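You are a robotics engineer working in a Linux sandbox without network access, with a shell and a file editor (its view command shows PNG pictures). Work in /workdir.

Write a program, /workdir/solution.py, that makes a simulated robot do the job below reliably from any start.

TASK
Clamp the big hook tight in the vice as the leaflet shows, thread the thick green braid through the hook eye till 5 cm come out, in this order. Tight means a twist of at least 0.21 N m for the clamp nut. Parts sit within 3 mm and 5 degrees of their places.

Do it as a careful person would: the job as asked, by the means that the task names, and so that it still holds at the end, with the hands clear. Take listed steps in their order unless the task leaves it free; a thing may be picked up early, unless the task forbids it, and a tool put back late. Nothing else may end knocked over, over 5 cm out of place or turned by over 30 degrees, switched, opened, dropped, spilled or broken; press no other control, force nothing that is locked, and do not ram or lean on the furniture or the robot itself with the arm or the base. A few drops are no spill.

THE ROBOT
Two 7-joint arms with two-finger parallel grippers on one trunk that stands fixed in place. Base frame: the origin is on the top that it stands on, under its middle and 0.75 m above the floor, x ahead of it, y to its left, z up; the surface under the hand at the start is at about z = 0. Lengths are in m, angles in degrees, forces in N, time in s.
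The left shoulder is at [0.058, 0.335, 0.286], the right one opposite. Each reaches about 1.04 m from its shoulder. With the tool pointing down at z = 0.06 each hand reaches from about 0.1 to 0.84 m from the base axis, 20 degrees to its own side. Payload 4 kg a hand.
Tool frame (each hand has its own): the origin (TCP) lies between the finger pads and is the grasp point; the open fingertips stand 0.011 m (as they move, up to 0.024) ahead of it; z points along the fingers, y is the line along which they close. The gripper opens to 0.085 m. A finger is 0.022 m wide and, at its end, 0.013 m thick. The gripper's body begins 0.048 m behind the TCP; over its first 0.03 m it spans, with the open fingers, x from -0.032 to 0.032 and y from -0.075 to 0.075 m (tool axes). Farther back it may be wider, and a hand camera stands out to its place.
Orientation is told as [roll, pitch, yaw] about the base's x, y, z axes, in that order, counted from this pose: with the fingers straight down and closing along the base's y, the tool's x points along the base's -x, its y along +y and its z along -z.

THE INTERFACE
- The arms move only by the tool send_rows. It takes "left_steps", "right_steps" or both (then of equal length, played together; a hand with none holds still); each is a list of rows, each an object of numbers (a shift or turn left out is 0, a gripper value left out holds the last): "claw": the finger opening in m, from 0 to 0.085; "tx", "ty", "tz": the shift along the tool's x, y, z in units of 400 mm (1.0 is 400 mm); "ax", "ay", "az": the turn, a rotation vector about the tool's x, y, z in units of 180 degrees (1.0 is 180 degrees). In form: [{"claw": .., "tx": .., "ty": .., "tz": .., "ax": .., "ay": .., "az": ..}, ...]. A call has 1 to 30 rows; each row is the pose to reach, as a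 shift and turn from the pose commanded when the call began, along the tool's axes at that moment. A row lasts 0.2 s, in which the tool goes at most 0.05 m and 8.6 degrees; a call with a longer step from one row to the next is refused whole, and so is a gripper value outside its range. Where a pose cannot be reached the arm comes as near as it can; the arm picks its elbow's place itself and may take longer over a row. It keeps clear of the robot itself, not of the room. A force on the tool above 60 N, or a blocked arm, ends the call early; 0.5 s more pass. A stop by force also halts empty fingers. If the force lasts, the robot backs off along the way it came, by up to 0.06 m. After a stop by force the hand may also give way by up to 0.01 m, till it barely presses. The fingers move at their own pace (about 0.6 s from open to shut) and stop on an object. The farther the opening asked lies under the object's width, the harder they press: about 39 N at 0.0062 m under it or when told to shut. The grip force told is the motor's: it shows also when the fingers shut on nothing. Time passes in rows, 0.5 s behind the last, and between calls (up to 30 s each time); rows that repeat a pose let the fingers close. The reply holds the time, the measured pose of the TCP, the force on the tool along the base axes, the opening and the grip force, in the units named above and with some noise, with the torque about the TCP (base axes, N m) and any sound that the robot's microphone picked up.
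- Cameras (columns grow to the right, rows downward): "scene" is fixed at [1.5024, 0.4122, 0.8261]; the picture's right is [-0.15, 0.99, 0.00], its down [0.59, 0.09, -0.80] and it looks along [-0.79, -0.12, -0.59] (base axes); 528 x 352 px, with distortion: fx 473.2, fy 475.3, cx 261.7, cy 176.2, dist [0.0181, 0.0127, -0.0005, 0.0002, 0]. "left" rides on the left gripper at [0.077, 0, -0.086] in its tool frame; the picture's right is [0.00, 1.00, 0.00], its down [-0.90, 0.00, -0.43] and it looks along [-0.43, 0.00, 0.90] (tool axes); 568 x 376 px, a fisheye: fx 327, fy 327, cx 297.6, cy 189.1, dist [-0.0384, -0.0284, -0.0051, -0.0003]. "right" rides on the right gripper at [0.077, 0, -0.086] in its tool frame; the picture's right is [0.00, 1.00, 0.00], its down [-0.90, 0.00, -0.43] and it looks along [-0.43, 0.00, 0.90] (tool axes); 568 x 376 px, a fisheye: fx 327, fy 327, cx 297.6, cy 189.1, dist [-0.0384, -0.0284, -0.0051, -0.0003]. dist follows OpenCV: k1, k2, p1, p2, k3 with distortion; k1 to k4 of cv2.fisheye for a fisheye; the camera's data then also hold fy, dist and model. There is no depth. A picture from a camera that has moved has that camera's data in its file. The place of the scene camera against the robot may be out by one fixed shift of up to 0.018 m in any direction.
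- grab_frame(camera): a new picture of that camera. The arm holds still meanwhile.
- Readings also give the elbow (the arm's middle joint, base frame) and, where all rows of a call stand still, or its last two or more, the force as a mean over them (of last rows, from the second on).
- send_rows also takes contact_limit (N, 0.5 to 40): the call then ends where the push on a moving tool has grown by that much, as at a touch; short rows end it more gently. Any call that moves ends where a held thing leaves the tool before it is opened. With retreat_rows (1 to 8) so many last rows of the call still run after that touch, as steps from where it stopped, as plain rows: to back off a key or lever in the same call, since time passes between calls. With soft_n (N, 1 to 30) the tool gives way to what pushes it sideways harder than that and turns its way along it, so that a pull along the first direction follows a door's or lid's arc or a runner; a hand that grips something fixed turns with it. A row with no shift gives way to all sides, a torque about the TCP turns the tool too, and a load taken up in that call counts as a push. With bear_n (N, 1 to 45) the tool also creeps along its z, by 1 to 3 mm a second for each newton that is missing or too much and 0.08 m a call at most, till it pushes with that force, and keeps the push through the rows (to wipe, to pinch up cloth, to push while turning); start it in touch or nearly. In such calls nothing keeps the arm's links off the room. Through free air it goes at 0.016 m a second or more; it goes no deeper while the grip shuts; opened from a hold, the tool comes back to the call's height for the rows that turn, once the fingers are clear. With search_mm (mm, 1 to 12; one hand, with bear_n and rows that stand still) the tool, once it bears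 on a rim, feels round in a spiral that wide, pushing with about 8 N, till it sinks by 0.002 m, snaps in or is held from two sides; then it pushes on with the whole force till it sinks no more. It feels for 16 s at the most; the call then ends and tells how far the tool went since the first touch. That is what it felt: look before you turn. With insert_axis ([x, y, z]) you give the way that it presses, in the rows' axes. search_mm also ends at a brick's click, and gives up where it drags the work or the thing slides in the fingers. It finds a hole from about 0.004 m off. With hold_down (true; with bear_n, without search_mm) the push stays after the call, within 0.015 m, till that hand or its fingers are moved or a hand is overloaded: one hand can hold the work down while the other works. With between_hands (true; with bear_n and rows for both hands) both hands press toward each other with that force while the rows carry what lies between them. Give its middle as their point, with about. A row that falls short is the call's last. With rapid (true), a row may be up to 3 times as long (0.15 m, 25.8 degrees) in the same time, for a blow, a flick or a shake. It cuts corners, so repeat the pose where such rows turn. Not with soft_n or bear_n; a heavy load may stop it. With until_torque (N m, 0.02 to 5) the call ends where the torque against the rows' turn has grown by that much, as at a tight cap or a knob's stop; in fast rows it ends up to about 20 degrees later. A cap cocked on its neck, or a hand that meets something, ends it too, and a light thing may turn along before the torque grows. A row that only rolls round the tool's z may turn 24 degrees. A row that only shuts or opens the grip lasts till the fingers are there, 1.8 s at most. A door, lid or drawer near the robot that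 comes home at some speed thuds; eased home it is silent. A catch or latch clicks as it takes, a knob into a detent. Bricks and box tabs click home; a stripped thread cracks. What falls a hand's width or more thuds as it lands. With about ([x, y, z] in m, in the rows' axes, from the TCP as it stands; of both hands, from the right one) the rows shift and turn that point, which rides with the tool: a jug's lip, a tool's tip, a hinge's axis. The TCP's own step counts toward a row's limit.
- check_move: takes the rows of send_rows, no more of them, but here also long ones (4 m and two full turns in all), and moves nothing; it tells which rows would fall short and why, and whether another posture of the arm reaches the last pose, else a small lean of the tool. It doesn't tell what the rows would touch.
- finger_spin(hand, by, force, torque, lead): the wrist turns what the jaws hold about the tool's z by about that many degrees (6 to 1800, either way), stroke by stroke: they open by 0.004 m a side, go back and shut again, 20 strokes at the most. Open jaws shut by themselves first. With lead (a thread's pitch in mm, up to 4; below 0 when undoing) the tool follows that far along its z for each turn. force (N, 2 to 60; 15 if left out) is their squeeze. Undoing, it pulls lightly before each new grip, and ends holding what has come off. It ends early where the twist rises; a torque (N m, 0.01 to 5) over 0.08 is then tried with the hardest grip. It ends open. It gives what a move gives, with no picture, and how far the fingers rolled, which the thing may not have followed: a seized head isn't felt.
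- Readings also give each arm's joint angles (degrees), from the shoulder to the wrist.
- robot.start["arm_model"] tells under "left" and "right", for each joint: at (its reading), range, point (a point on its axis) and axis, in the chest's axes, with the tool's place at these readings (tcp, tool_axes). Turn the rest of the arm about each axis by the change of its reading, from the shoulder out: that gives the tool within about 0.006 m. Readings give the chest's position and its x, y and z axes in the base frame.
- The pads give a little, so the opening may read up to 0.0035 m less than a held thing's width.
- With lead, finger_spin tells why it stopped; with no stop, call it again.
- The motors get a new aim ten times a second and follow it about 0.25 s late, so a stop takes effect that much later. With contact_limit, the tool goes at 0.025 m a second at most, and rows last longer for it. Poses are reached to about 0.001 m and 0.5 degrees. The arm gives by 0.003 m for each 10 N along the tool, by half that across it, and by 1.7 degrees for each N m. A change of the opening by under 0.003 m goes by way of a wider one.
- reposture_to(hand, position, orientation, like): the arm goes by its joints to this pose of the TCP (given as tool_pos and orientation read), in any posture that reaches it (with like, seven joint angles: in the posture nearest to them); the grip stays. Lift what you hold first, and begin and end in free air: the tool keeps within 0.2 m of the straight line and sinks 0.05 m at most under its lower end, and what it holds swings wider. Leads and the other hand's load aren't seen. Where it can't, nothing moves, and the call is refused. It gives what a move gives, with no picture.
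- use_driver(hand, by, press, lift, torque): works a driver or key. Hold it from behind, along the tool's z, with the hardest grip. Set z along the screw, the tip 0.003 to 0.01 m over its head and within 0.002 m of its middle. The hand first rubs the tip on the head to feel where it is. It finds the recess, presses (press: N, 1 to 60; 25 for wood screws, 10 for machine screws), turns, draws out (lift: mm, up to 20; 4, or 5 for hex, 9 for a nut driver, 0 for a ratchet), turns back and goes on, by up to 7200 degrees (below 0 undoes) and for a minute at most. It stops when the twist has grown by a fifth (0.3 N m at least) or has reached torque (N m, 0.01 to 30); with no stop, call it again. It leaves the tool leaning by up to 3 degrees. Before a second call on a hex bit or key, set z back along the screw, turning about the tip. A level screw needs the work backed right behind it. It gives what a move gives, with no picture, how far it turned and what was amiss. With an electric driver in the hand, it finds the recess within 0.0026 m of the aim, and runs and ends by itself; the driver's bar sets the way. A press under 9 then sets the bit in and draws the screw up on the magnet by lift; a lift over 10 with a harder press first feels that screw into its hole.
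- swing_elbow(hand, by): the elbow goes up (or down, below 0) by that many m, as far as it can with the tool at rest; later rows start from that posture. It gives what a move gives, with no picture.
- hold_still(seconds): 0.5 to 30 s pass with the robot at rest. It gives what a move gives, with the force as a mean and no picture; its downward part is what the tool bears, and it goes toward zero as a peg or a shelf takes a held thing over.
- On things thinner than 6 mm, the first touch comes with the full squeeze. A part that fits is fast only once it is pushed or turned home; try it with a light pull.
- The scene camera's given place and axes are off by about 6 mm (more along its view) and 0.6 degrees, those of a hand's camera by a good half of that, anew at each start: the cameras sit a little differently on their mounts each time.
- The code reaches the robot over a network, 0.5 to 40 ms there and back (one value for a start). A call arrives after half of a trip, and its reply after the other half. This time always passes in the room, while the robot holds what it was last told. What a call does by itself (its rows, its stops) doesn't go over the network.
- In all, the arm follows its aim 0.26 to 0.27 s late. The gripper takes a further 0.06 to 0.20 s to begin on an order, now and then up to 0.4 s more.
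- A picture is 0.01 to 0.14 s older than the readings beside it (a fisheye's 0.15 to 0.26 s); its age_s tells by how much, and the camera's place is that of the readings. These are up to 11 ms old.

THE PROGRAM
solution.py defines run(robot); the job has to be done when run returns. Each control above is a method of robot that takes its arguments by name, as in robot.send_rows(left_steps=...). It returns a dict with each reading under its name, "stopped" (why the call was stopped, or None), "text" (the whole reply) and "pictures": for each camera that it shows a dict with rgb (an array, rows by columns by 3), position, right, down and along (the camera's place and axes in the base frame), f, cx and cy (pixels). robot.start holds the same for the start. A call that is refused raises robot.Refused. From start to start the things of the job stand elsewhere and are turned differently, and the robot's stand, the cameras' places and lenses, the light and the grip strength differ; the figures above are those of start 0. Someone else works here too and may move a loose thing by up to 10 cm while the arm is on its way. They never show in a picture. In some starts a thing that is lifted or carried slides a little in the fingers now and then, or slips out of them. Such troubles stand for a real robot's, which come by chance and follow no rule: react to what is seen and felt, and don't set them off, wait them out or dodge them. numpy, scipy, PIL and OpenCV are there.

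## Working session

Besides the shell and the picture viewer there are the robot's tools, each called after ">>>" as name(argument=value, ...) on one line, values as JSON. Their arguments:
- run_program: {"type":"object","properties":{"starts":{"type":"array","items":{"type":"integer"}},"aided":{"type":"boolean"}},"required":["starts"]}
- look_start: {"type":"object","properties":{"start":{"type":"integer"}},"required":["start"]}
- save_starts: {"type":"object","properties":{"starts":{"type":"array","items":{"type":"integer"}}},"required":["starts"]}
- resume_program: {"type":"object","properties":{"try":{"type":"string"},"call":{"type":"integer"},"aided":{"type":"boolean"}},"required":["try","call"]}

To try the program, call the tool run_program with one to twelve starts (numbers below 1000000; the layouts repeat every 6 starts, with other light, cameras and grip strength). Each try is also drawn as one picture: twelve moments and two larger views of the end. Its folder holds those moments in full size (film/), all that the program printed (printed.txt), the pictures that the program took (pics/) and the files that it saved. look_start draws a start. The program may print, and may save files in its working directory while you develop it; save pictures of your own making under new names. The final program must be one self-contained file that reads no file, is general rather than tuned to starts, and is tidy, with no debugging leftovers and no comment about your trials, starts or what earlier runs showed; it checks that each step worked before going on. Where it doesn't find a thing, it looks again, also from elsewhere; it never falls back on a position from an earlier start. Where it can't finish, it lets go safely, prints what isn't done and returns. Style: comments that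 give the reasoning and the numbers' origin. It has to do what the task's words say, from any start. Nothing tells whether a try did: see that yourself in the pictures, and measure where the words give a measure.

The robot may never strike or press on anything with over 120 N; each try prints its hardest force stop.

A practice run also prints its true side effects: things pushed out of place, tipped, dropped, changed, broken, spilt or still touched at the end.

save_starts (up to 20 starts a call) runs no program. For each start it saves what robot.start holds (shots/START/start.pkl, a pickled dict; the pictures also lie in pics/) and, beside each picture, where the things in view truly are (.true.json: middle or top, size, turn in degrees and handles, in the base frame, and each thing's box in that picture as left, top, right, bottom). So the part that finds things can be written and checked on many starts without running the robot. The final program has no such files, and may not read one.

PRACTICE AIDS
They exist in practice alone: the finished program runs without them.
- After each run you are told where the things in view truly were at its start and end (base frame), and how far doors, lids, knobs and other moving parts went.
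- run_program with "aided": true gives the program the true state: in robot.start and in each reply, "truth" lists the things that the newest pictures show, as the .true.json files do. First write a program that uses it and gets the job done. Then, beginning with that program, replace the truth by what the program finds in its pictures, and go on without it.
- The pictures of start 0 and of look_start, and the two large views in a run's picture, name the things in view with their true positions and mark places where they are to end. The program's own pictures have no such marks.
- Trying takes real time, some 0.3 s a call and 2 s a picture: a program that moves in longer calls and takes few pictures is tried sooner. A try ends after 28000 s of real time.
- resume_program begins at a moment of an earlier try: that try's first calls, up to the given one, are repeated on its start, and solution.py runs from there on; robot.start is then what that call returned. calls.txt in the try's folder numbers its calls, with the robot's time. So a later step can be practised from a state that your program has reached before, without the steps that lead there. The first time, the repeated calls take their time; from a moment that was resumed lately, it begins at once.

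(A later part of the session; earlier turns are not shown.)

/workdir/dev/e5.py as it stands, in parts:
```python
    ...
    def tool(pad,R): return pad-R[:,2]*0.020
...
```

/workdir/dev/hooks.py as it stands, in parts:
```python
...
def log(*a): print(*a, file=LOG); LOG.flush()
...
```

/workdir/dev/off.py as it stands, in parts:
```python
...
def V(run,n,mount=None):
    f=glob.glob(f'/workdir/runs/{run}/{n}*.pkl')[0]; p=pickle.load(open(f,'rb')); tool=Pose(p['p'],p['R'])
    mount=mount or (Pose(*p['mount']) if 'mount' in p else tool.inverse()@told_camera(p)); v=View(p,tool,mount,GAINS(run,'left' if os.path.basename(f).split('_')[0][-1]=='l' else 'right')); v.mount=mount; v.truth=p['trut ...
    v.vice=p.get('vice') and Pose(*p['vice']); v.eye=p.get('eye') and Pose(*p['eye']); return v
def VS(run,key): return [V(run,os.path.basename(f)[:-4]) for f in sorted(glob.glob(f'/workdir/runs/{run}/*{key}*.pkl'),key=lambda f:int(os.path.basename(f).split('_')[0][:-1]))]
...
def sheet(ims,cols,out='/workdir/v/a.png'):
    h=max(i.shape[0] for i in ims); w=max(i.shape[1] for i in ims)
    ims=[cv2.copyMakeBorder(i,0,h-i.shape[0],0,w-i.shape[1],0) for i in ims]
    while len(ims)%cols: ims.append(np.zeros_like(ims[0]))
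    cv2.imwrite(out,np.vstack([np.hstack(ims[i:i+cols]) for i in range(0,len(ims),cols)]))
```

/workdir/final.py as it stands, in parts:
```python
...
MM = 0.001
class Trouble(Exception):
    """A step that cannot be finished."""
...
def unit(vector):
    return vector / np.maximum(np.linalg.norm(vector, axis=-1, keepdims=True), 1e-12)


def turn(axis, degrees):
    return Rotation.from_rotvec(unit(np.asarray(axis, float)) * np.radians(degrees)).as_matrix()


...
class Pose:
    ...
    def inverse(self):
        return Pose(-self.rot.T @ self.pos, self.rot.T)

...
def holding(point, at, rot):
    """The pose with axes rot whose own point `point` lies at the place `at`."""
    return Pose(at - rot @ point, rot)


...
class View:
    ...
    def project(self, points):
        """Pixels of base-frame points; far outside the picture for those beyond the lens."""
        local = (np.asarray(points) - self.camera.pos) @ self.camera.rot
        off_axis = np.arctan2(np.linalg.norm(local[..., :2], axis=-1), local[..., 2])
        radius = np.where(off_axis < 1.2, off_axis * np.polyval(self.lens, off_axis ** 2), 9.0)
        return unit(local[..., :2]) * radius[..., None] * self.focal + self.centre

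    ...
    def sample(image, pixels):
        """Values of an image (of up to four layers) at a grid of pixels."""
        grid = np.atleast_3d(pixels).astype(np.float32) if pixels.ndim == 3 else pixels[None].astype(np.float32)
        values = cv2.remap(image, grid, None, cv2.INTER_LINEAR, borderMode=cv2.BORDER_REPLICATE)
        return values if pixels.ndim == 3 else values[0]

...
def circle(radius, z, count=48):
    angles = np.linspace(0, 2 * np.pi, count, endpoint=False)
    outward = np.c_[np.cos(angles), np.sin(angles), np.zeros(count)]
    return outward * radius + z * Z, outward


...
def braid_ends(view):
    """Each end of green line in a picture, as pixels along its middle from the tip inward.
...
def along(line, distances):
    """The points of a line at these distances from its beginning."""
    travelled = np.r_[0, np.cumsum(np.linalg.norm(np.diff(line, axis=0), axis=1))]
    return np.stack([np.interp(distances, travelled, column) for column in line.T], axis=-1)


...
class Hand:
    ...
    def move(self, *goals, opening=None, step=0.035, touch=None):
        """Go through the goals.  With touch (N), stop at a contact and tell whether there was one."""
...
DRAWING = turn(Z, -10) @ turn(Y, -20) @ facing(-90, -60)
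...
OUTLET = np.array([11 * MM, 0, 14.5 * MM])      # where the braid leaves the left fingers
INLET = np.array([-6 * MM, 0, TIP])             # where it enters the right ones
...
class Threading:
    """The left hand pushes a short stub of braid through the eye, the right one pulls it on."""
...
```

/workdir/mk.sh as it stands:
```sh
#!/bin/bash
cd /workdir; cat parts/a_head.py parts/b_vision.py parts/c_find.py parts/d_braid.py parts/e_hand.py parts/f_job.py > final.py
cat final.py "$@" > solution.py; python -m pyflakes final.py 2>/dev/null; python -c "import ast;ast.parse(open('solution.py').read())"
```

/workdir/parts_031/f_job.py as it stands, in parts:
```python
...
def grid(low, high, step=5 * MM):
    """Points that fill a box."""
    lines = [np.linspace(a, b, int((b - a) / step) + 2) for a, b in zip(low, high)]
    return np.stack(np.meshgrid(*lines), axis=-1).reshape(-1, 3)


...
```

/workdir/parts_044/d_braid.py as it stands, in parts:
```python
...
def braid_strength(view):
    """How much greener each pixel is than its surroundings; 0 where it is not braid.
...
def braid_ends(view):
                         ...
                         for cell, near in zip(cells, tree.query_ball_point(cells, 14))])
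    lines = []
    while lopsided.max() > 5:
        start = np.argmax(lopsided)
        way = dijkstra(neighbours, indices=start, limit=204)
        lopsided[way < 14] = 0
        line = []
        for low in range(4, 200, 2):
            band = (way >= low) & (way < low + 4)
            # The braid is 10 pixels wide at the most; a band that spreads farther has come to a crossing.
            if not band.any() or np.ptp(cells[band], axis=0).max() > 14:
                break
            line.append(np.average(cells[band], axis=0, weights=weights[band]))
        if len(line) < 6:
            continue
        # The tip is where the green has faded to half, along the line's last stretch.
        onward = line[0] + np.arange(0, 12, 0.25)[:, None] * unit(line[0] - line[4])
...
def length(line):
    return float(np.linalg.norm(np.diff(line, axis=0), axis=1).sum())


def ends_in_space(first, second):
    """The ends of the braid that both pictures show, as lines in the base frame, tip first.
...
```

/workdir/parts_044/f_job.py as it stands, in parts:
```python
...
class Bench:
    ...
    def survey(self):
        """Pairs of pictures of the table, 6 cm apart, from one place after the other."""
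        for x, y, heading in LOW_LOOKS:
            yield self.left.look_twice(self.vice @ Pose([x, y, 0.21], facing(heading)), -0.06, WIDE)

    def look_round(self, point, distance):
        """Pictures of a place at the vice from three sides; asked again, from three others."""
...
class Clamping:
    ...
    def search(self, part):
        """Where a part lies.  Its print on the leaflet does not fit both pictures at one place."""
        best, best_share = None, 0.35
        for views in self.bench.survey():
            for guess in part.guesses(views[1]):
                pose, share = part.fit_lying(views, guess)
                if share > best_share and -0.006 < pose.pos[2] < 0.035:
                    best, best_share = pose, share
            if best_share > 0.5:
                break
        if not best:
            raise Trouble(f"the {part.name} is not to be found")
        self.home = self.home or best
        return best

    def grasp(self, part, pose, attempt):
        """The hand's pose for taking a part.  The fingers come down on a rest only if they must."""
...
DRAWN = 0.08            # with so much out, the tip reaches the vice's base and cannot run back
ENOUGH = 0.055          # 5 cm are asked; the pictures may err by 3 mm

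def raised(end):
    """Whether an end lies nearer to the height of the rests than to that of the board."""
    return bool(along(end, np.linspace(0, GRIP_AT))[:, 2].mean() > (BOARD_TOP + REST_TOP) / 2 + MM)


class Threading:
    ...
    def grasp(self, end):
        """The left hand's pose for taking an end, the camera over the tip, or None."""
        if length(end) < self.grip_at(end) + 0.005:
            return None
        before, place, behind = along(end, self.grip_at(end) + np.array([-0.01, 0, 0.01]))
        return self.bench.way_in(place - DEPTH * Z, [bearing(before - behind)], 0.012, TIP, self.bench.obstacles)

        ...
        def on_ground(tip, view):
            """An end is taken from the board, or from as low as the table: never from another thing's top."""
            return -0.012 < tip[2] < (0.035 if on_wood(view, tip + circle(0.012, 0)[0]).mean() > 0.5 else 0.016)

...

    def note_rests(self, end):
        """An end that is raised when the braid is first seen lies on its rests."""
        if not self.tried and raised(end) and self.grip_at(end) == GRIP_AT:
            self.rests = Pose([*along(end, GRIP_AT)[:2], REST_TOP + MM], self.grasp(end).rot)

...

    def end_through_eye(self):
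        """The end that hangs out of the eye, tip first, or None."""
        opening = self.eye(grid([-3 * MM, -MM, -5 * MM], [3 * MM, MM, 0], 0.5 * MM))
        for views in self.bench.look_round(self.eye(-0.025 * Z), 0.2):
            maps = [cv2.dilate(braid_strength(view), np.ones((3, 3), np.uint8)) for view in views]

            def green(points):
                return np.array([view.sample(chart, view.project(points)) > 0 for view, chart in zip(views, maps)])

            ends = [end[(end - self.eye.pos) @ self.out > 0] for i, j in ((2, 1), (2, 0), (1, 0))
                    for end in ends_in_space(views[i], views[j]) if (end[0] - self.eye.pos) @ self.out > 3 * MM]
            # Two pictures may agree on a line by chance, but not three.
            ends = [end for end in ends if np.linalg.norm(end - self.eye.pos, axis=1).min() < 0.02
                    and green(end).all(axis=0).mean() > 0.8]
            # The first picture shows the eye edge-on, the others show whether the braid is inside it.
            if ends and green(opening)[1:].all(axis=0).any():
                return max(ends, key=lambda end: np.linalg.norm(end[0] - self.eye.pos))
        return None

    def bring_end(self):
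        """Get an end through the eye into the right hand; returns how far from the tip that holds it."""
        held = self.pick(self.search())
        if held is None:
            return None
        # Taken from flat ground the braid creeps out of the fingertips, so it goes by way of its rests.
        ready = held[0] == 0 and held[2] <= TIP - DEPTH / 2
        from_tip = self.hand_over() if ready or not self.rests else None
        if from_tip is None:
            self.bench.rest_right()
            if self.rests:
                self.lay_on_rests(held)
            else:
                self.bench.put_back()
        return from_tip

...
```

```bash
cd /workdir && python - <<'E'
p='parts/f_job.py'; s=open(p).read()
old=s[s.index("    def end_through_eye(self):"):s.index("    def bring_end(self):")]
new='''    def end_through_eye(self):
        """The braid that hangs out of the eye, farthest point first, or None."""
        for views in self.bench.look_round(self.eye(-0.025 * Z), 0.2):
            line = line_through(views, self.eye)
            if len(line) > 3:
                return self.eye(line[::-1])
        return None

'''
s=s.replace(old,new)
s=s.replace("ENOUGH = 0.055          # 5 cm are asked; the pictures may err by 3 mm","ENOUGH = 0.06           # 5 cm are asked; the pictures may show 5 mm too much")
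old=s[s.index("        for views in self.bench.survey():\n            ends = [end for end in ends_in_space"):s.index("    def note_rests")]
new='''        ends = []
        for views in self.bench.survey():
            ends += [end for end in ends_in_space(*views) if on_ground(end[0], views[1]) and self.grasp(end)]
            # Untouched, the braid has a raised end, though glare may hide it from one side.
            if ends and min(map(rank, ends))[0] < (1 if self.tried else 0):
                break
        if not ends:
            raise Trouble("no end of the braid can be got at")
        return min(ends, key=rank)

'''
s=s.replace(old,new)
open(p,'w').write(s)
p='parts/d_braid.py'; s=open(p).read()
s=s.rstrip('\n')+'''


def line_through(views, eye):
    """The braid from the eye outward (toward -y), in the eye's frame; empty if the eye is.

    It is followed through the places that are green in all three pictures: two may agree by
    chance.  The first picture shows the eye edge-on, the others show what is inside it.
    """
    charts = [braid_strength(view) for view in views]

    def green(points):
        values = [view.sample(chart, view.project(eye(points))) for view, chart in zip(views, charts)]
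        return np.maximum(np.array(values) - 0.05, 0)       # less than that is the blur beside it

    if not green(grid([-3 * MM, -MM, -5 * MM], [3 * MM, MM, 0], 0.5 * MM))[1:].all(axis=0).any():
        return np.zeros((0, 3))
    line, steps = [np.zeros(3)], grid([-8 * MM] * 3, [8 * MM] * 3, MM)
    for distance in np.arange(4 * MM, 0.1, 2 * MM):
        near = line[-1] + steps
        onward = (np.abs(np.linalg.norm(near, axis=1) - distance) < MM) & (near[:, 1] < -2 * MM)
        weights = green(near).min(axis=0) * onward
        if weights.any():
            line.append(np.average(near, axis=0, weights=weights))
    return np.array(line)


'''
open(p,'w').write(s)
E
tail -c 300 parts_044/d_braid.py | od -c | tail -3
cat > dev/t57.py <<'E'
exec(open('/workdir/dev/off.py').read())
S=VS('044_start341','survey'); v=S[6]; print(v.gains)
for y in (120,170,185,195,205,215,225,250):
    x0=345+np.argmax((np.log(v.smooth[y,345:370,1]+8)-np.log(v.smooth[y,345:370,0]+8))); print(y,x0,v.rgb[y,x0],v.rgb[y,x0-6],v.rgb[y,x0+6])
print([v.name[9:12] for v in S])
for i in range(6,10,2): print([(int(length(e)*1e3),raised(e)) for e in ends_in_space(S[i],S[i+1])])
sheet([cv2.resize(S[i].rgb[140:300,300:430,::-1],None,fx=4,fy=4,interpolation=cv2.INTER_CUBIC) for i in (6,7)],2)
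E
python dev/t57.py
```

```text
0000420       a   x   i   s   =   0   )   )  \n                   r   e
0000440   t   u   r   n       e   n   d   s  \n  \n  \n
0000454
[1.08 1.   0.93]
120 347 [189 242 208] [255 254 219] [255 244 199]
170 354 [213 249 231] [255 255 239] [255 249 203]
185 358 [143 170 143] [255 255 238] [255 255 212]
195 359 [188 214 193] [255 255 238] [254 248 196]
205 359 [216 251 222] [255 254 238] [255 238 182]
215 360 [200 220 194] [255 255 227] [242 215 163]
225 360 [156 175 140] [255 248 198] [193 167 118]
250 360 [195 244 210] [246 219 164] [211 184 134]
['17l', '18l', '25l', '26l', '33l', '34l', '47l', '48l', '49l', '50l', '57l', '58l', '59l', '60l', '75l', '76l', '77l', '78l', '81l', '82l', '83l', '84l', '87l', '88l', '89l', '90l', '91l', '92l', '95l', '96l', '97l', '98l', '101', '102', '103', '104', '107', '108', '109', '110', '113', '114', '115', '116', '119', '120', '121', '122', '125', '126', '127', '128', '131', '132', '133', '134', '137', '138', '139', '140', '143', '144', '145', '146']
[]
[(192, False), (192, False)]
```

View /workdir/v/a.png

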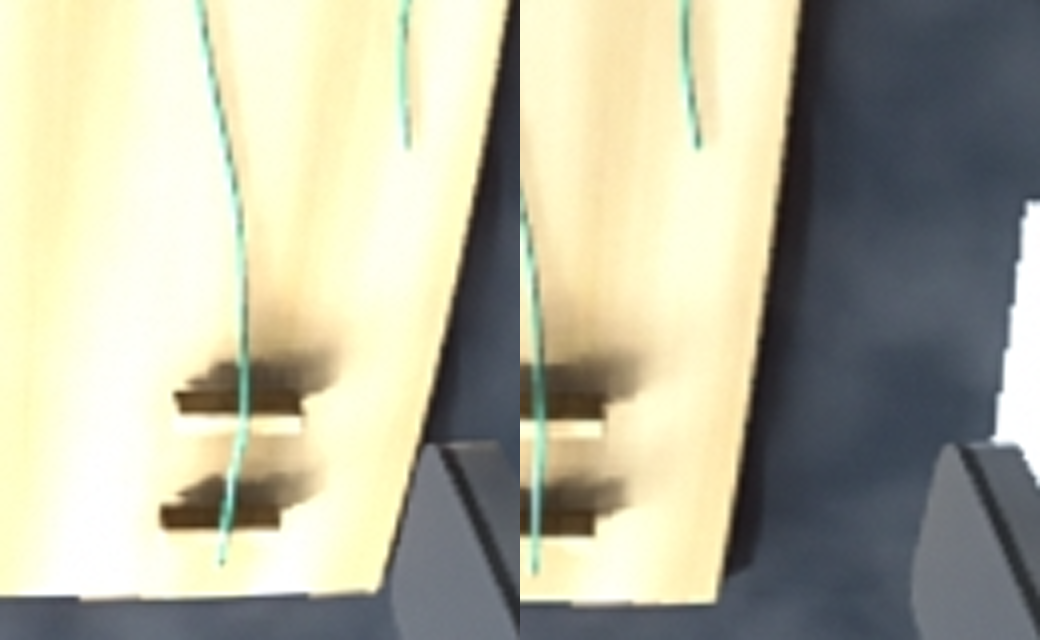

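```bash
cd /workdir && cat > dev/x8.py <<'E'
import os
START = int(os.path.basename(os.getcwd()).split('start')[1].split('_')[0])
_draw = Threading.draw; FIRST = []
def draw(self, depth):
    """The first draw ends early, so that only a short end hangs out."""
    if FIRST: return _draw(self, depth)
    FIRST.append(1); span = {0: 0.022, 1: 0.032, 2: 0.045}[START % 3] - depth
    self.right.move(holding(INLET, self.eye(max(span, 0.012) * turn(X, 18) @ -Y), self.eye.rot @ DRAWING), step=0.005, touch=8)
Threading.draw = draw
E
./mk.sh dev/hooks.py dev/x8.py
```

```text
(no output)
```

>>> run_program(starts=[341,328,243], aided=true)

```text
start 341: the program ran to its end; ended at 602 s after 306 calls; force stops 0; side effects: none; picture: runs/046_start341/film.png
truly, at the start (base frame, m): big hook middle [0.677, 0.264, 0.023], turned 43.0 degrees; clamp disc middle [0.761, 0.344, 0.015], turned 43.0 degrees; clamp nut middle [0.812, 0.392, 0.019], turned 43.0 degrees; thick green braid middle [0.646, 0.374, 0.012]; hook eye top [0.723, 0.281, 0.023], turned 43.0 degrees; vice leaflet middle [0.23, 0.176, 0.133], turned 48.0 degrees; kitchen scale tare button middle [0.517, 0.423, 0.019], slid to -0.0 (shut 0.0, open 0.002); kitchen scale middle [0.417, 0.445, 0.009], turned 45.0 degrees; tying vice middle [0.495, 0.177, 0.053], turned 45.0 degrees; rubber stamp middle [0.431, 0.629, 0.039], turned 135.0 degrees; batch card middle [0.601, 0.566, 0.0], turned 49.0 degrees; lid middle [0.279, 0.633, 0.059], turned 45.0 degrees; batch card middle [0.527, 0.647, 0.0], turned 45.0 degrees; rig tub middle [0.279, 0.633, 0.03], turned 45.0 degrees; vice parts board middle [0.694, 0.356, 0.011], turned 43.0 degrees; ink pad middle [0.453, 0.742, 0.008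], turned 45.0 degrees
truly, at the end (base frame, m): big hook middle [0.492, 0.174, 0.078], turned 45.0 degrees; clamp disc middle [0.471, 0.152, 0.086], turned 42.0 degrees; clamp nut middle [0.47, 0.152, 0.102], turned -19.0 degrees; thick green braid middle [0.574, 0.276, 0.023]; hook eye top [0.537, 0.192, 0.078], turned 45.0 degrees; kitchen scale tare button middle [0.517, 0.423, 0.019], slid to -0.0 (shut 0.0, open 0.002); vice parts board middle [0.694, 0.356, 0.011], turned 43.0 degrees; batch card middle [0.601, 0.566, 0.0], turned 49.0 degrees; kitchen scale middle [0.417, 0.445, 0.009], turned 45.0 degrees; tying vice middle [0.495, 0.177, 0.053], turned 45.0 degrees; rubber stamp middle [0.431, 0.629, 0.039], turned 135.0 degrees; batch card middle [0.527, 0.647, 0.0], turned 45.0 degrees
truly, parts that move: kitchen scale tare button slides from 0 (shut) to 2 (open) mm: -0 at the start, -0 to -0 on the way, -0 at the end; ink pad lid turns from 0 (shut) to 180 (open) degrees: 180 at the start, 180 to 180 on the way, 180 at the end
The hook is clamped tight and the braid hangs through its eye.

start 328: the program ran to its end; ended at 1124 s after 697 calls; force stops 0; side effects: none; picture: runs/046_start328/film.png
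truly, at the start (base frame, m): big hook middle [0.657, 0.269, 0.023], turned 41.0 degrees; clamp disc middle [0.745, 0.344, 0.015], turned 41.0 degrees; clamp nut middle [0.798, 0.39, 0.019], turned 41.0 degrees; thick green braid middle [0.632, 0.38, 0.012]; hook eye top [0.704, 0.284, 0.023], turned 41.0 degrees; vice leaflet middle [0.246, 0.169, 0.133], turned 48.0 degrees; kitchen scale tare button middle [0.517, 0.423, 0.019], slid to -0.0 (shut 0.0, open 0.002); kitchen scale middle [0.417, 0.445, 0.009], turned 45.0 degrees; tying vice middle [0.495, 0.177, 0.053], turned 45.0 degrees; rubber stamp middle [0.431, 0.629, 0.039], turned 135.0 degrees; lid middle [0.279, 0.633, 0.059], turned 45.0 degrees; batch card middle [0.601, 0.566, 0.0], turned 49.0 degrees; batch card middle [0.527, 0.647, 0.0], turned 45.0 degrees; rig tub middle [0.279, 0.633, 0.03], turned 45.0 degrees; vice parts board middle [0.678, 0.36, 0.011], turned 41.0 degrees; ink pad middle [0.453, 0.742, 0.008], turned 45.0 degrees
truly, at the end (base frame, m): big hook middle [0.493, 0.174, 0.078], turned 45.0 degrees; clamp disc middle [0.47, 0.151, 0.086], turned -9.0 degrees; clamp nut middle [0.47, 0.152, 0.102], turned -6.0 degrees; thick green braid middle [0.562, 0.247, 0.022]; hook eye top [0.538, 0.192, 0.078], turned 45.0 degrees; kitchen scale tare button middle [0.517, 0.423, 0.019], slid to -0.0 (shut 0.0, open 0.002); vice parts board middle [0.678, 0.36, 0.011], turned 41.0 degrees; batch card middle [0.601, 0.566, 0.0], turned 49.0 degrees; kitchen scale middle [0.417, 0.445, 0.009], turned 45.0 degrees; tying vice middle [0.495, 0.177, 0.053], turned 45.0 degrees; rubber stamp middle [0.431, 0.629, 0.039], turned 135.0 degrees; batch card middle [0.527, 0.647, 0.0],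 turned 45.0 degrees
truly, parts that move: kitchen scale tare button slides from 0 (shut) to 2 (open) mm: -0 at the start, -0 to -0 on the way, -0 at the end; ink pad lid turns from 0 (shut) to 180 (open) degrees: 180 at the start, 180 to 180 on the way, 180 at the end; hook box lid turns from 0 (shut) to 160 (open) degrees: -0 at the start, -0 to -0 on the way, -0 at the end
The clamp disc slipped out of the fingers.
The hook is clamped tight and the braid hangs through its eye.

start 243: the program ran to its end; ended at 1337 s after 822 calls; force stops 0; side effects: none; picture: runs/046_start243/film.png
truly, at the start (base frame, m): big hook middle [0.659, 0.254, 0.023], turned 44.0 degrees; clamp disc middle [0.742, 0.334, 0.015], turned 44.0 degrees; clamp nut middle [0.792, 0.383, 0.019], turned 44.0 degrees; thick green braid middle [0.627, 0.364, 0.012]; hook eye top [0.704, 0.272, 0.023], turned 44.0 degrees; vice leaflet middle [0.222, 0.18, 0.133], turned 40.0 degrees; kitchen scale middle [0.417, 0.445, 0.009], turned 45.0 degrees; kitchen scale tare button middle [0.517, 0.423, 0.019], slid to -0.0 (shut 0.0, open 0.002); tying vice middle [0.495, 0.177, 0.053], turned 45.0 degrees; lid middle [0.279, 0.633, 0.059], turned 45.0 degrees; rubber stamp middle [0.431, 0.629, 0.039], turned 135.0 degrees; rig tub middle [0.279, 0.633, 0.03], turned 45.0 degrees; batch card middle [0.601, 0.566, 0.0], turned 49.0 degrees; batch card middle [0.527, 0.647, 0.0], turned 45.0 degrees; hook box lid middle [0.124, 0.51, 0.029], turned to -0.0 degrees (shut 0.0, open 160.0); vice parts board middle [0.675, 0.346, 0.011], turned 44.0 degrees
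truly, at the end (base frame, m): big hook middle [0.493, 0.174, 0.078], turned 45.0 degrees; clamp disc middle [0.47, 0.151, 0.086], turned 43.0 degrees; clamp nut middle [0.47, 0.152, 0.102], turned -19.0 degrees; thick green braid middle [0.632, 0.351, 0.013]; hook eye top [0.538, 0.192, 0.078], turned 45.0 degrees; vice parts board middle [0.675, 0.346, 0.011], turned 44.0 degrees; batch card middle [0.601, 0.566, 0.0], turned 49.0 degrees; kitchen scale middle [0.417, 0.445, 0.009], turned 45.0 degrees; tying vice middle [0.495, 0.177, 0.053], turned 45.0 degrees; rubber stamp middle [0.431, 0.629, 0.039], turned 135.0 degrees; batch card middle [0.527, 0.647, 0.0], turned 45.0 degrees
truly, parts that move: kitchen scale tare button slides from 0 (shut) to 2 (open) mm: -0 at the start, -0 to -0 on the way, -0 at the end; hook box lid turns from 0 (shut) to 160 (open) degrees: -0 at the start, -0 to -0 on the way, -0 at the end; ink pad lid turns from 0 (shut) to 180 (open) degrees: 180 at the start, 180 to 180 on the way, 180 at the end
Not done: threading the braid (the braid does not stay in the eye).
```

```bash
cd /workdir && for k in 341 328 243; do echo == $k; grep "STEP" runs/046_start$k/log.txt | sed -n '/find_eye/,$p' | grep -v -E "let_go|rest_right|bring_end|lower_onto  -> True|shift|way_through  -> [1-9]" | cut -c6-120 | head -75; done
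```

```text
== 341
find_eye  -> None #207
search  -> line [298.9   45.26 -56.61] .. [255.05  41.91 -64.63] len 46.2 #213
nip left True 1.4/2.8
pick  -> [0.   0.   0.02] #228
measure_stub  -> line [33.52 -2.32 18.4 ] .. [10.75 -0.24 15.85] len 23.4 #235
feed  -> True #243
nip right True 2.4/0.0 2.2/0.0 2.0/0.1 1.9/1.6
pinch  -> 0.005 #261
hand_over  -> 0.005 #263
end_through_eye  -> line [-14.9  -16.38 -42.04] .. [0. 0. 0.] len 50.2 #279
nip right True 0.9/10.5
pinch  -> 0.032 #288
draw  -> None #290
end_through_eye  -> line [ -8.76 -29.98 -68.75] .. [0. 0. 0.] len 79.0 #305
thread  -> None #305
clear_hands  -> None #306
== 328
find_eye  -> None #264
search  -> line [334.29  53.52 -56.32] .. [125.02  46.62 -72.83] len 215.3 #289
nip left True 1.7/1.2 1.6/2.0
pick  -> [0.   0.   0.02] #306
measure_stub  -> line [33.86 -2.26 16.82] .. [10.68  0.03 14.47] len 23.8 #313
feed  -> True #321
nip right True 2.0/0.1 1.6/2.3
pinch  -> 0.002 #333
hand_over  -> 0.002 #335
end_through_eye  -> None #360
search  -> line [220.75  94.52 -62.82] .. [137.79  75.91 -65.45] len 91.5 #366
pick  -> [-0.02  0.    0.02] #379
lay_on_rests  -> None #384
search  -> line [ 57.24  34.51 -64.93] .. [231.12  48.97 -66.4 ] len 177.1 #391
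pick  -> None #398
search  -> line [346.79  48.74 -55.82] .. [219.05  43.74 -41.99] len 136.4 #435
nip left True 1.5/0.6 1.9/0.1 2.0/0.0 2.2/0.2 1.4/0.8 2.8/0.0 2.4/0.1 1.6/1.4
pick  -> [0.   0.   0.01] #470
measure_stub  -> None #483
hand_over  -> None #483
lay_on_rests  -> None #489
search  -> line [ 23.93  16.17 -62.56] .. [169.53  70.93 -66.88] len 183.3 #509
pick  -> None #516
search  -> line [347.72  49.94 -55.42] .. [278.39  54.72 -50.3 ] len 71.1 #553
nip left True 1.8/1.4
pick  -> [0.   0.   0.02] #567
measure_stub  -> None #580
hand_over  -> None #580
lay_on_rests  -> None #586
search  -> line [347.44  51.38 -53.94] .. [196.04  95.34 -45.55] len 170.0 #624
nip left True 2.5/0.0 1.9/0.0 1.3/0.6 1.6/0.6 1.4/1.4
pick  -> [0.   0.   0.02] #650
measure_stub  -> line [33.19 -0.24 28.7 ] .. [16.15 -0.66 20.83] len 18.9 #657
feed  -> True #665
nip right True 2.3/0.0 1.7/2.0
pinch  -> 0.006 #677
hand_over  -> 0.006 #679
draw  -> None #681
end_through_eye  -> line [ -1.85 -32.98 -76.66] .. [0. 0. 0.] len 90.3 #696
thread  -> None #696
clear_hands  -> None #697
== 243
find_eye  -> None #210
search  -> line [332.24  53.72 -58.1 ] .. [128.8   31.52 -70.16] len 208.5 #216
nip left True 1.6/1.7
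pick  -> [0.   0.   0.02] #230
measure_stub  -> line [33.55 -1.94 18.25] .. [10.85  0.01 15.69] len 23.3 #237
feed  -> True #245
nip right True 2.0/0.2 1.2/1.0 1.6/1.5
pinch  -> 0.002 #260
hand_over  -> 0.002 #262
end_through_eye  -> None #287
search  -> line [205.98  89.32 -67.85] .. [125.12  71.88 -70.66] len 87.8 #293
pick  -> [-0.02  0.    0.02] #305
lay_on_rests  -> None #310
search  -> line [331.48  52.47 -53.6 ] .. [128.07  54.11 -68.28] len 208.9 #317
nip left True 2.3/0.1 1.5/0.2 1.7/1.5
pick  -> [0.   0.   0.02] #338
measure_stub  -> None #351
hand_over  -> None #351
lay_on_rests  -> None #357
search  -> line [329.19  52.34 -54.73] .. [162.58  69.54 -77.42] len 209.2 #364
nip left True 1.6/2.2
pick  -> [0.   0.   0.02] #379
measure_stub  -> None #392
hand_over  -> None #392
lay_on_rests  -> None #398
search  -> line [330.73  52.08 -55.46] .. [163.53  70.28 -84.35] len 211.7 #405
nip left True 1.9/0.0 1.8/2.4
pick  -> [0.   0.   0.01] #423
measure_stub  -> None #436
hand_over  -> None #436
lay_on_rests  -> None #442
search  -> line [289.57  52.72 -47.78] .. [163.72  47.92 -69.5 ] len 192.0 #456
pick  -> None #463
search  -> line [ 53.16  10.77 -89.2 ] .. [177.38  98.02 -70.06] len 204.9 #470
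pick  -> None #477
search  -> line [289.51  53.04 -51.28] .. [165.34  46.11 -66.09] len 195.8 #490
pick  -> None #497
search  -> line [ 57.9   10.91 -66.42] .. [172.95  96.52 -67.66] len 187.8 #504
pick  -> [-0.02  0.    0.02] #515
lay_on_rests  -> None #521
search  -> line [289.17  50.04 -54.83] .. [165.94  46.55 -64.59] len 196.9 #535
nip left True 1.5/1.7
pick  -> [0.   0.   0.02] #549
measure_stub  -> None #562
hand_over  -> None #562
lay_on_rests  -> None #568
search  -> line [287.    54.24 -48.98] .. [165.99  42.55 -69.31] len 192.3 #582
pick  -> None #589
search  -> line [ 32.12 -11.81 -63.34] .. [159.42  66.17 -69.08] len 186.6 #609
pick  -> [-0.02  0.    0.02] #621
lay_on_rests  -> None #627
search  -> line [332.69  43.65 -59.24] .. [163.41  67.34 -78.46] len 213.3 #665
nip left True 2.2/0.1 2.1/1.2 1.9/0.0 1.3/0.4 1.6/2.0
pick  -> [0.   0.   0.02] #691
measure_stub  -> None #704
hand_over  -> None #704
lay_on_rests  -> None #710
search  -> line [ 29.99 -12.47 -66.51] .. [162.98  89.45 -77.18] len 216.7 #748
pick  -> [-0.02  0.    0.02] #760
lay_on_rests  -> None #766
search  -> line [ 30.74 -12.35 -65.61] .. [163.6   90.06 -76.09] len 215.6 #804
pick  -> [-0.02  0.    0.02] #814
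lay_on_rests  -> None #820
thread RAISED Trouble('the braid does not stay in the eye')
clear_hands  -> None #822
```

```bash
cd /workdir && cat > dev/t58.py <<'E'
exec(open('/workdir/dev/off.py').read())
ims=[]
for r,idx in (('046_start243',(2,6,10,14)),('046_start328',(2,6))):
    M=VS(r,'measure')
    for i in idx:
        for v in M[i:i+2]:
            P=M[i].tool(OUTLET+np.array([[0.03,0.02,0.02],[-0.02,-0.02,-0.02],[0.03,-0.02,0.03]]))
            px=v.project(M[i].tool(OUTLET+0.01*X)); a=np.clip(px-70,0,[568-140,376-140]).astype(int)
            im=v.rgb[a[1]:a[1]+140,a[0]:a[0]+140,::-1].copy(); im=cv2.resize(im,None,fx=3,fy=3,interpolation=cv2.INTER_CUBIC)
            for l in braid_ends(v):
                q=np.rint((l-a+0.5)*3).astype(np.int32); cv2.polylines(im,[q],False,(0,0,255),1); cv2.circle(im,tuple(q[0].tolist()),5,(255,0,255),1)
            cv2.putText(im,v.name[5:12],(2,12),0,0.45,(0,255,255),1); ims.append(im)
        print(M[i].name,[(np.rint(M[i].tool.inverse()(e[[0,-1]])*1e3).astype(int).tolist()) for e in ends_in_space(M[i],M[i+1])])
sheet(ims,4)
E
python dev/t58.py
```

```text
start243 68l_measure_stub [[[33, -2, 21], [28, -2, 20]], [[6, -13, 20], [28, -34, 31]]]
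start243 76l_measure_stub [[[21, 30, 6], [25, 0, 18]], [[6, -13, 19], [29, -34, 33]], [[34, -1, 21], [27, -1, 19]], [[-16, -1, 15], [-10, -2, 93]]]
start243 84l_measure_stub [[[32, -2, 23], [27, -2, 22]], [[6, -12, 21], [26, -33, 34]], [[-15, -1, 17], [0, -6, 94]]]
start243 114l_measure_stub [[[33, -1, 24], [29, -1, 23]], [[22, 31, 7], [26, 0, 21]], [[6, -12, 21], [27, -33, 37]], [[-16, -1, 16], [-6, -2, 92]]]
start328 102l_measure_stub [[[31, -3, 24], [21, -2, 20]], [[-16, 0, 18], [-24, 0, 92]]]
start328 128l_measure_stub [[[32, 0, 26], [19, 0, 20]], [[-16, 0, 17], [-22, 1, 90]]]
```

View /workdir/v/a.png

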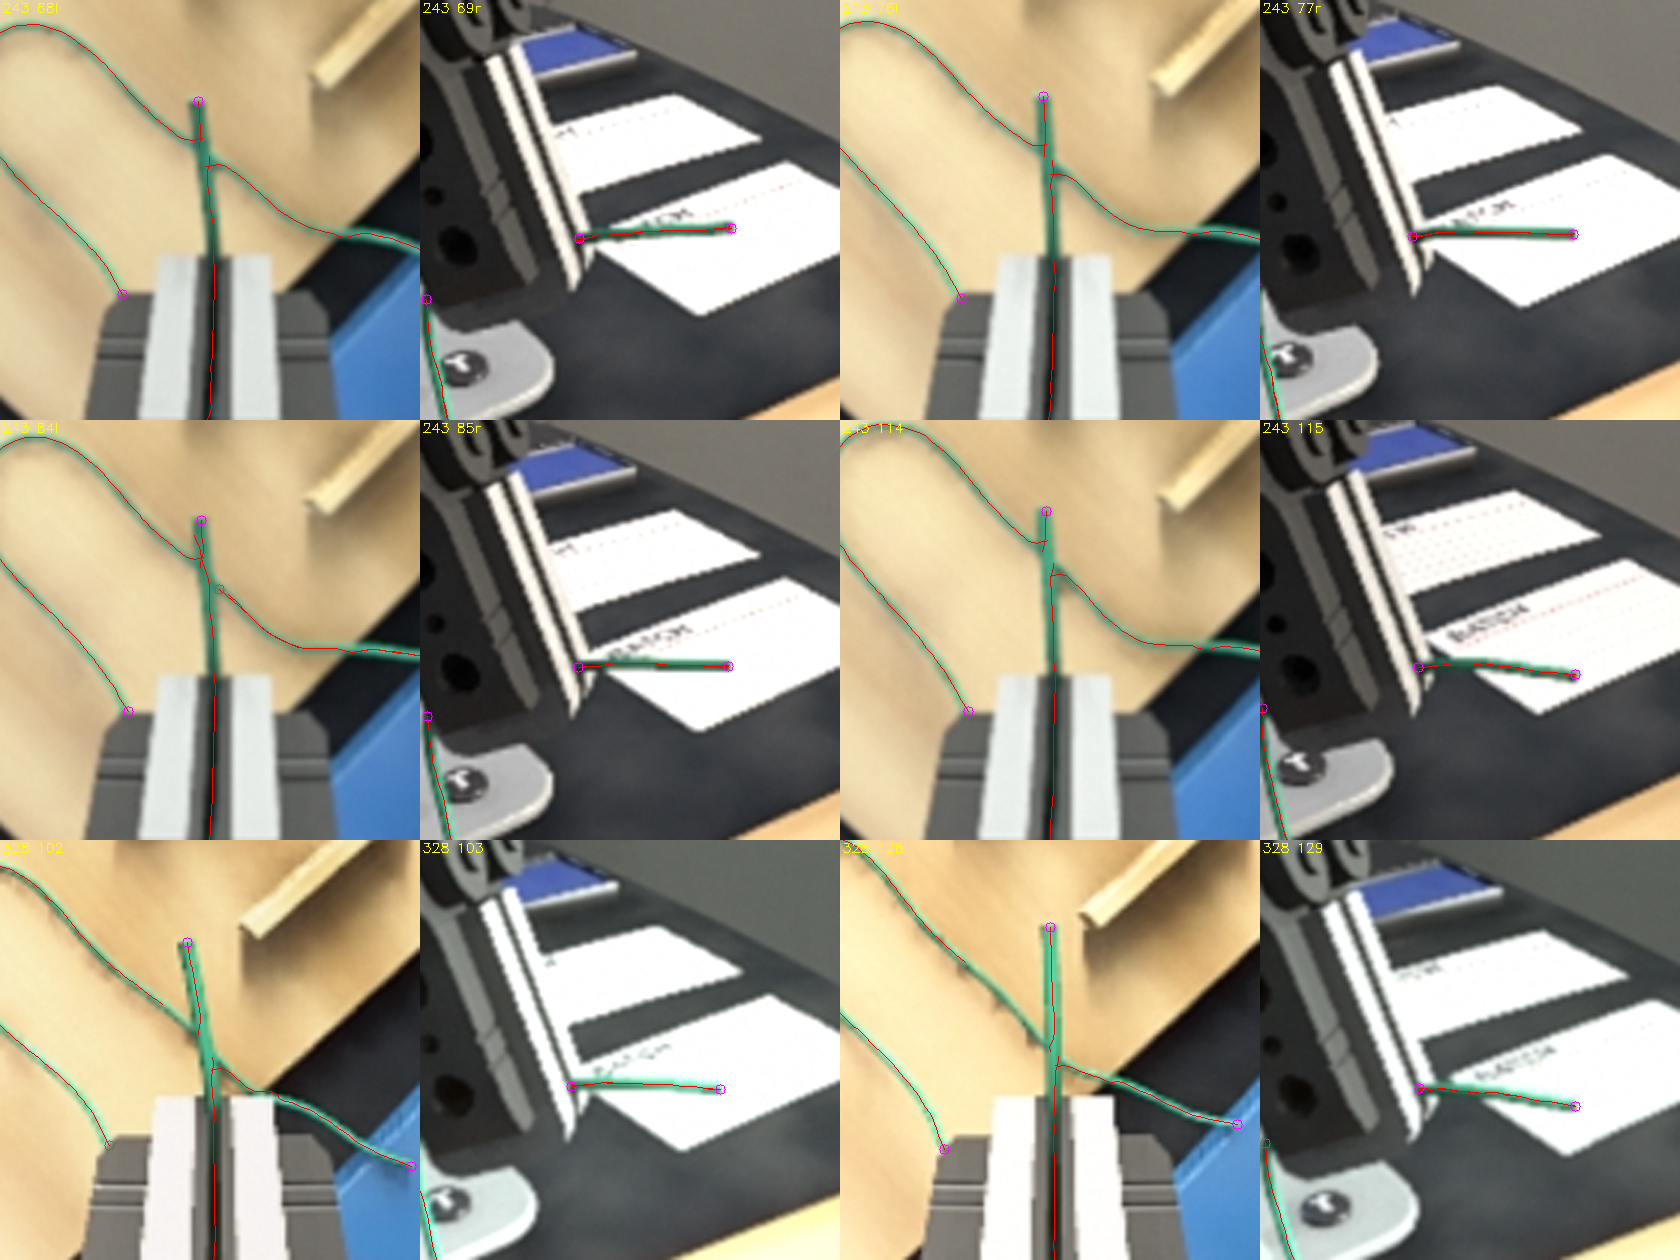

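```bash
cd /workdir && cat > dev/t59.py <<'E'
exec(open('/workdir/dev/off.py').read())
OLD=braid_ends
def NEW(view):
    strength = braid_strength(view)
    cells = np.argwhere(strength > 0)[:, ::-1].astype(float)
    if len(cells) < 12:
        return []
    weights, tree = strength[strength > 0], KDTree(cells)
    neighbours = tree.sparse_distance_matrix(tree, 3.0, output_type="coo_matrix").tocsr()
    lopsided = np.array([np.linalg.norm(cells[near].mean(axis=0) - cell)
                         for cell, near in zip(cells, tree.query_ball_point(cells, 14))])
    lines = []
    while lopsided.max() > 5:
        start = np.argmax(lopsided)
        way = dijkstra(neighbours, indices=start, limit=204)
        lopsided[way < 14] = 0
        line = []
        for low in range(4, 200, 2):
            band = np.nonzero((way >= low) & (way < low + 4))[0]
            if len(line) >= 4:
                ahead = line[-1] + 2 * unit(line[-1] - line[max(len(line)-8,0)])
                off = np.linalg.norm(cells[band] - ahead, axis=1)
                band, pull = band[off < 7], np.exp(-(off[off < 7] / SIG) ** 2)
            else: pull = 1
            if not len(band): break
            line.append(np.average(cells[band], axis=0, weights=weights[band] * pull))
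        if len(line) < 6:
            continue
        onward = line[0] + np.arange(0, 12, 0.25)[:, None] * unit(line[0] - line[4])
        fade = view.sample(strength, onward)
        lines.append(np.vstack([onward[np.nonzero(fade >= 0.5 * fade[0])[0][-1]], line]))
    return lines
SIG=4
def stub_of(top,side):
    for end in ends_in_space(top, side):
        stub = top.tool.inverse()(end)
        if stub[0, 0] > OUTLET[0] + 6 * MM and np.all(np.abs(stub[-1] - OUTLET) < [0.007, 0.004, 0.014]): return stub
if __name__=='__main__':
  ims=[]; n=0; D=[]
  for d in sorted(glob.glob('/workdir/runs/0[2-4]*')):
    run=os.path.basename(d); M=VS(run,'measure')
    for i in range(0,len(M)-1,2):
        braid_ends=OLD; a=stub_of(M[i],M[i+1]); braid_ends=NEW; b=stub_of(M[i],M[i+1]); n+=1
        f=lambda s: None if s is None else np.rint(s[[0,-1]]*1e3).astype(int).tolist()
        if a is not None and b is not None:
            dd=np.linalg.norm(along(a,np.arange(0,0.016,0.002))-along(b,np.arange(0,0.016,0.002)),axis=1).max()*1e3; D.append(dd)
            if dd<0.7: continue
        print(run,M[i].name[-18:-13],f(a),f(b))
  print(n,np.percentile(D,[50,90,100]))
E
timeout 570 python dev/t59.py
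```

```text
026_start26 6 18l None None
026_start26 6 20l None None
044_start341 1 53l None None
044_start341 1 55l None None
046_start243 3 68l None [[33, -2, 21], [10, 0, 17]]
046_start243 3 70l None [[33, -2, 21], [11, 0, 17]]
046_start243 3 76l None [[34, -1, 21], [10, 0, 15]]
046_start243 3 78l None [[34, -1, 21], [11, 0, 15]]
046_start243 3 84l None [[32, -2, 23], [11, 0, 17]]
046_start243 3 86l None [[32, -1, 23], [11, 0, 17]]
046_start243  114l None [[33, -1, 25], [11, 0, 17]]
046_start243  116l None [[33, -1, 24], [11, 0, 17]]
046_start243  146l None [[33, -1, 26], [10, 0, 17]]
046_start243  148l None [[33, -1, 25], [10, 0, 17]]
046_start328  102l None [[31, -3, 24], [10, 0, 16]]
046_start328  104l None [[32, -3, 24], [10, 0, 17]]
046_start328  128l None [[32, 0, 26], [10, 0, 17]]
046_start328  130l None [[33, 0, 26], [10, 0, 17]]
67 [0.01 0.02 0.04]
```

```bash
cd /workdir && python - <<'E'
p='parts/d_braid.py'; s=open(p).read()
old=s[s.index("            band = (way >= low) & (way < low + 4)"):s.index("        if len(line) < 6:")]
new='''            band = np.nonzero((way >= low) & (way < low + 4))[0]
            # Where another stretch of braid crosses, the line keeps straight on; it is 10 pixels wide at the most.
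            aside = np.zeros(len(band))
            if len(line) >= 4:
                aside = np.linalg.norm(cells[band] - line[-1] - 2 * unit(line[-1] - line[-8:][0]), axis=1)
            if not np.any(aside < 7):
                break
            line.append(np.average(cells[band], axis=0, weights=weights[band] * np.exp(-(aside / 4) ** 2)))
'''
open(p,'w').write(s.replace(old,new))
E
cat > dev/t60.py <<'E'
exec(open('/workdir/dev/off.py').read())
ims=[]
M=VS('044_start341','measure'); ims+=[draw(M[0]),draw(M[1])]
for r,names in (('046_start243',None),('046_start328',None)):
    L=open(f'/workdir/runs/{r}/log.txt').read().split('\n'); last=[]
    for l in L:
        if l.startswith(' pic') and '_pick' in l: last=(last+[l.split()[1]])[-2:]
        if l.startswith('STEP pick  -> None'):
            a,b=V(r,last[0]),V(r,last[1]); ims+=[draw(a),draw(b)]
            print(r,last,[(np.rint(a.eye.inverse()(e[0])*1e3).astype(int).tolist(),int(length(e)*1e3)) for e in ends_in_space(b,a)])
sheet([cv2.resize(i,None,fx=0.8,fy=0.8,interpolation=cv2.INTER_AREA) for i in ims],4)
E
python dev/t60.py
```

```text
046_start243 ['92l_pick', '93l_pick'] [([23, -13, -66], 32), ([331, 53, -57], 116)]
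046_start243 ['96l_pick', '97l_pick'] [([31, -12, -62], 127)]
046_start243 ['102l_pick', '103l_pick'] [([331, 53, -55], 114), ([45, 20, -84], 39)]
046_start243 ['122l_pick', '123l_pick'] [([333, 52, -58], 110)]
046_start328 ['86l_pick', '87l_pick'] [([-25, 14, -61], 97), ([232, 50, -66], 167)]
046_start328 ['112l_pick', '113l_pick'] []
```

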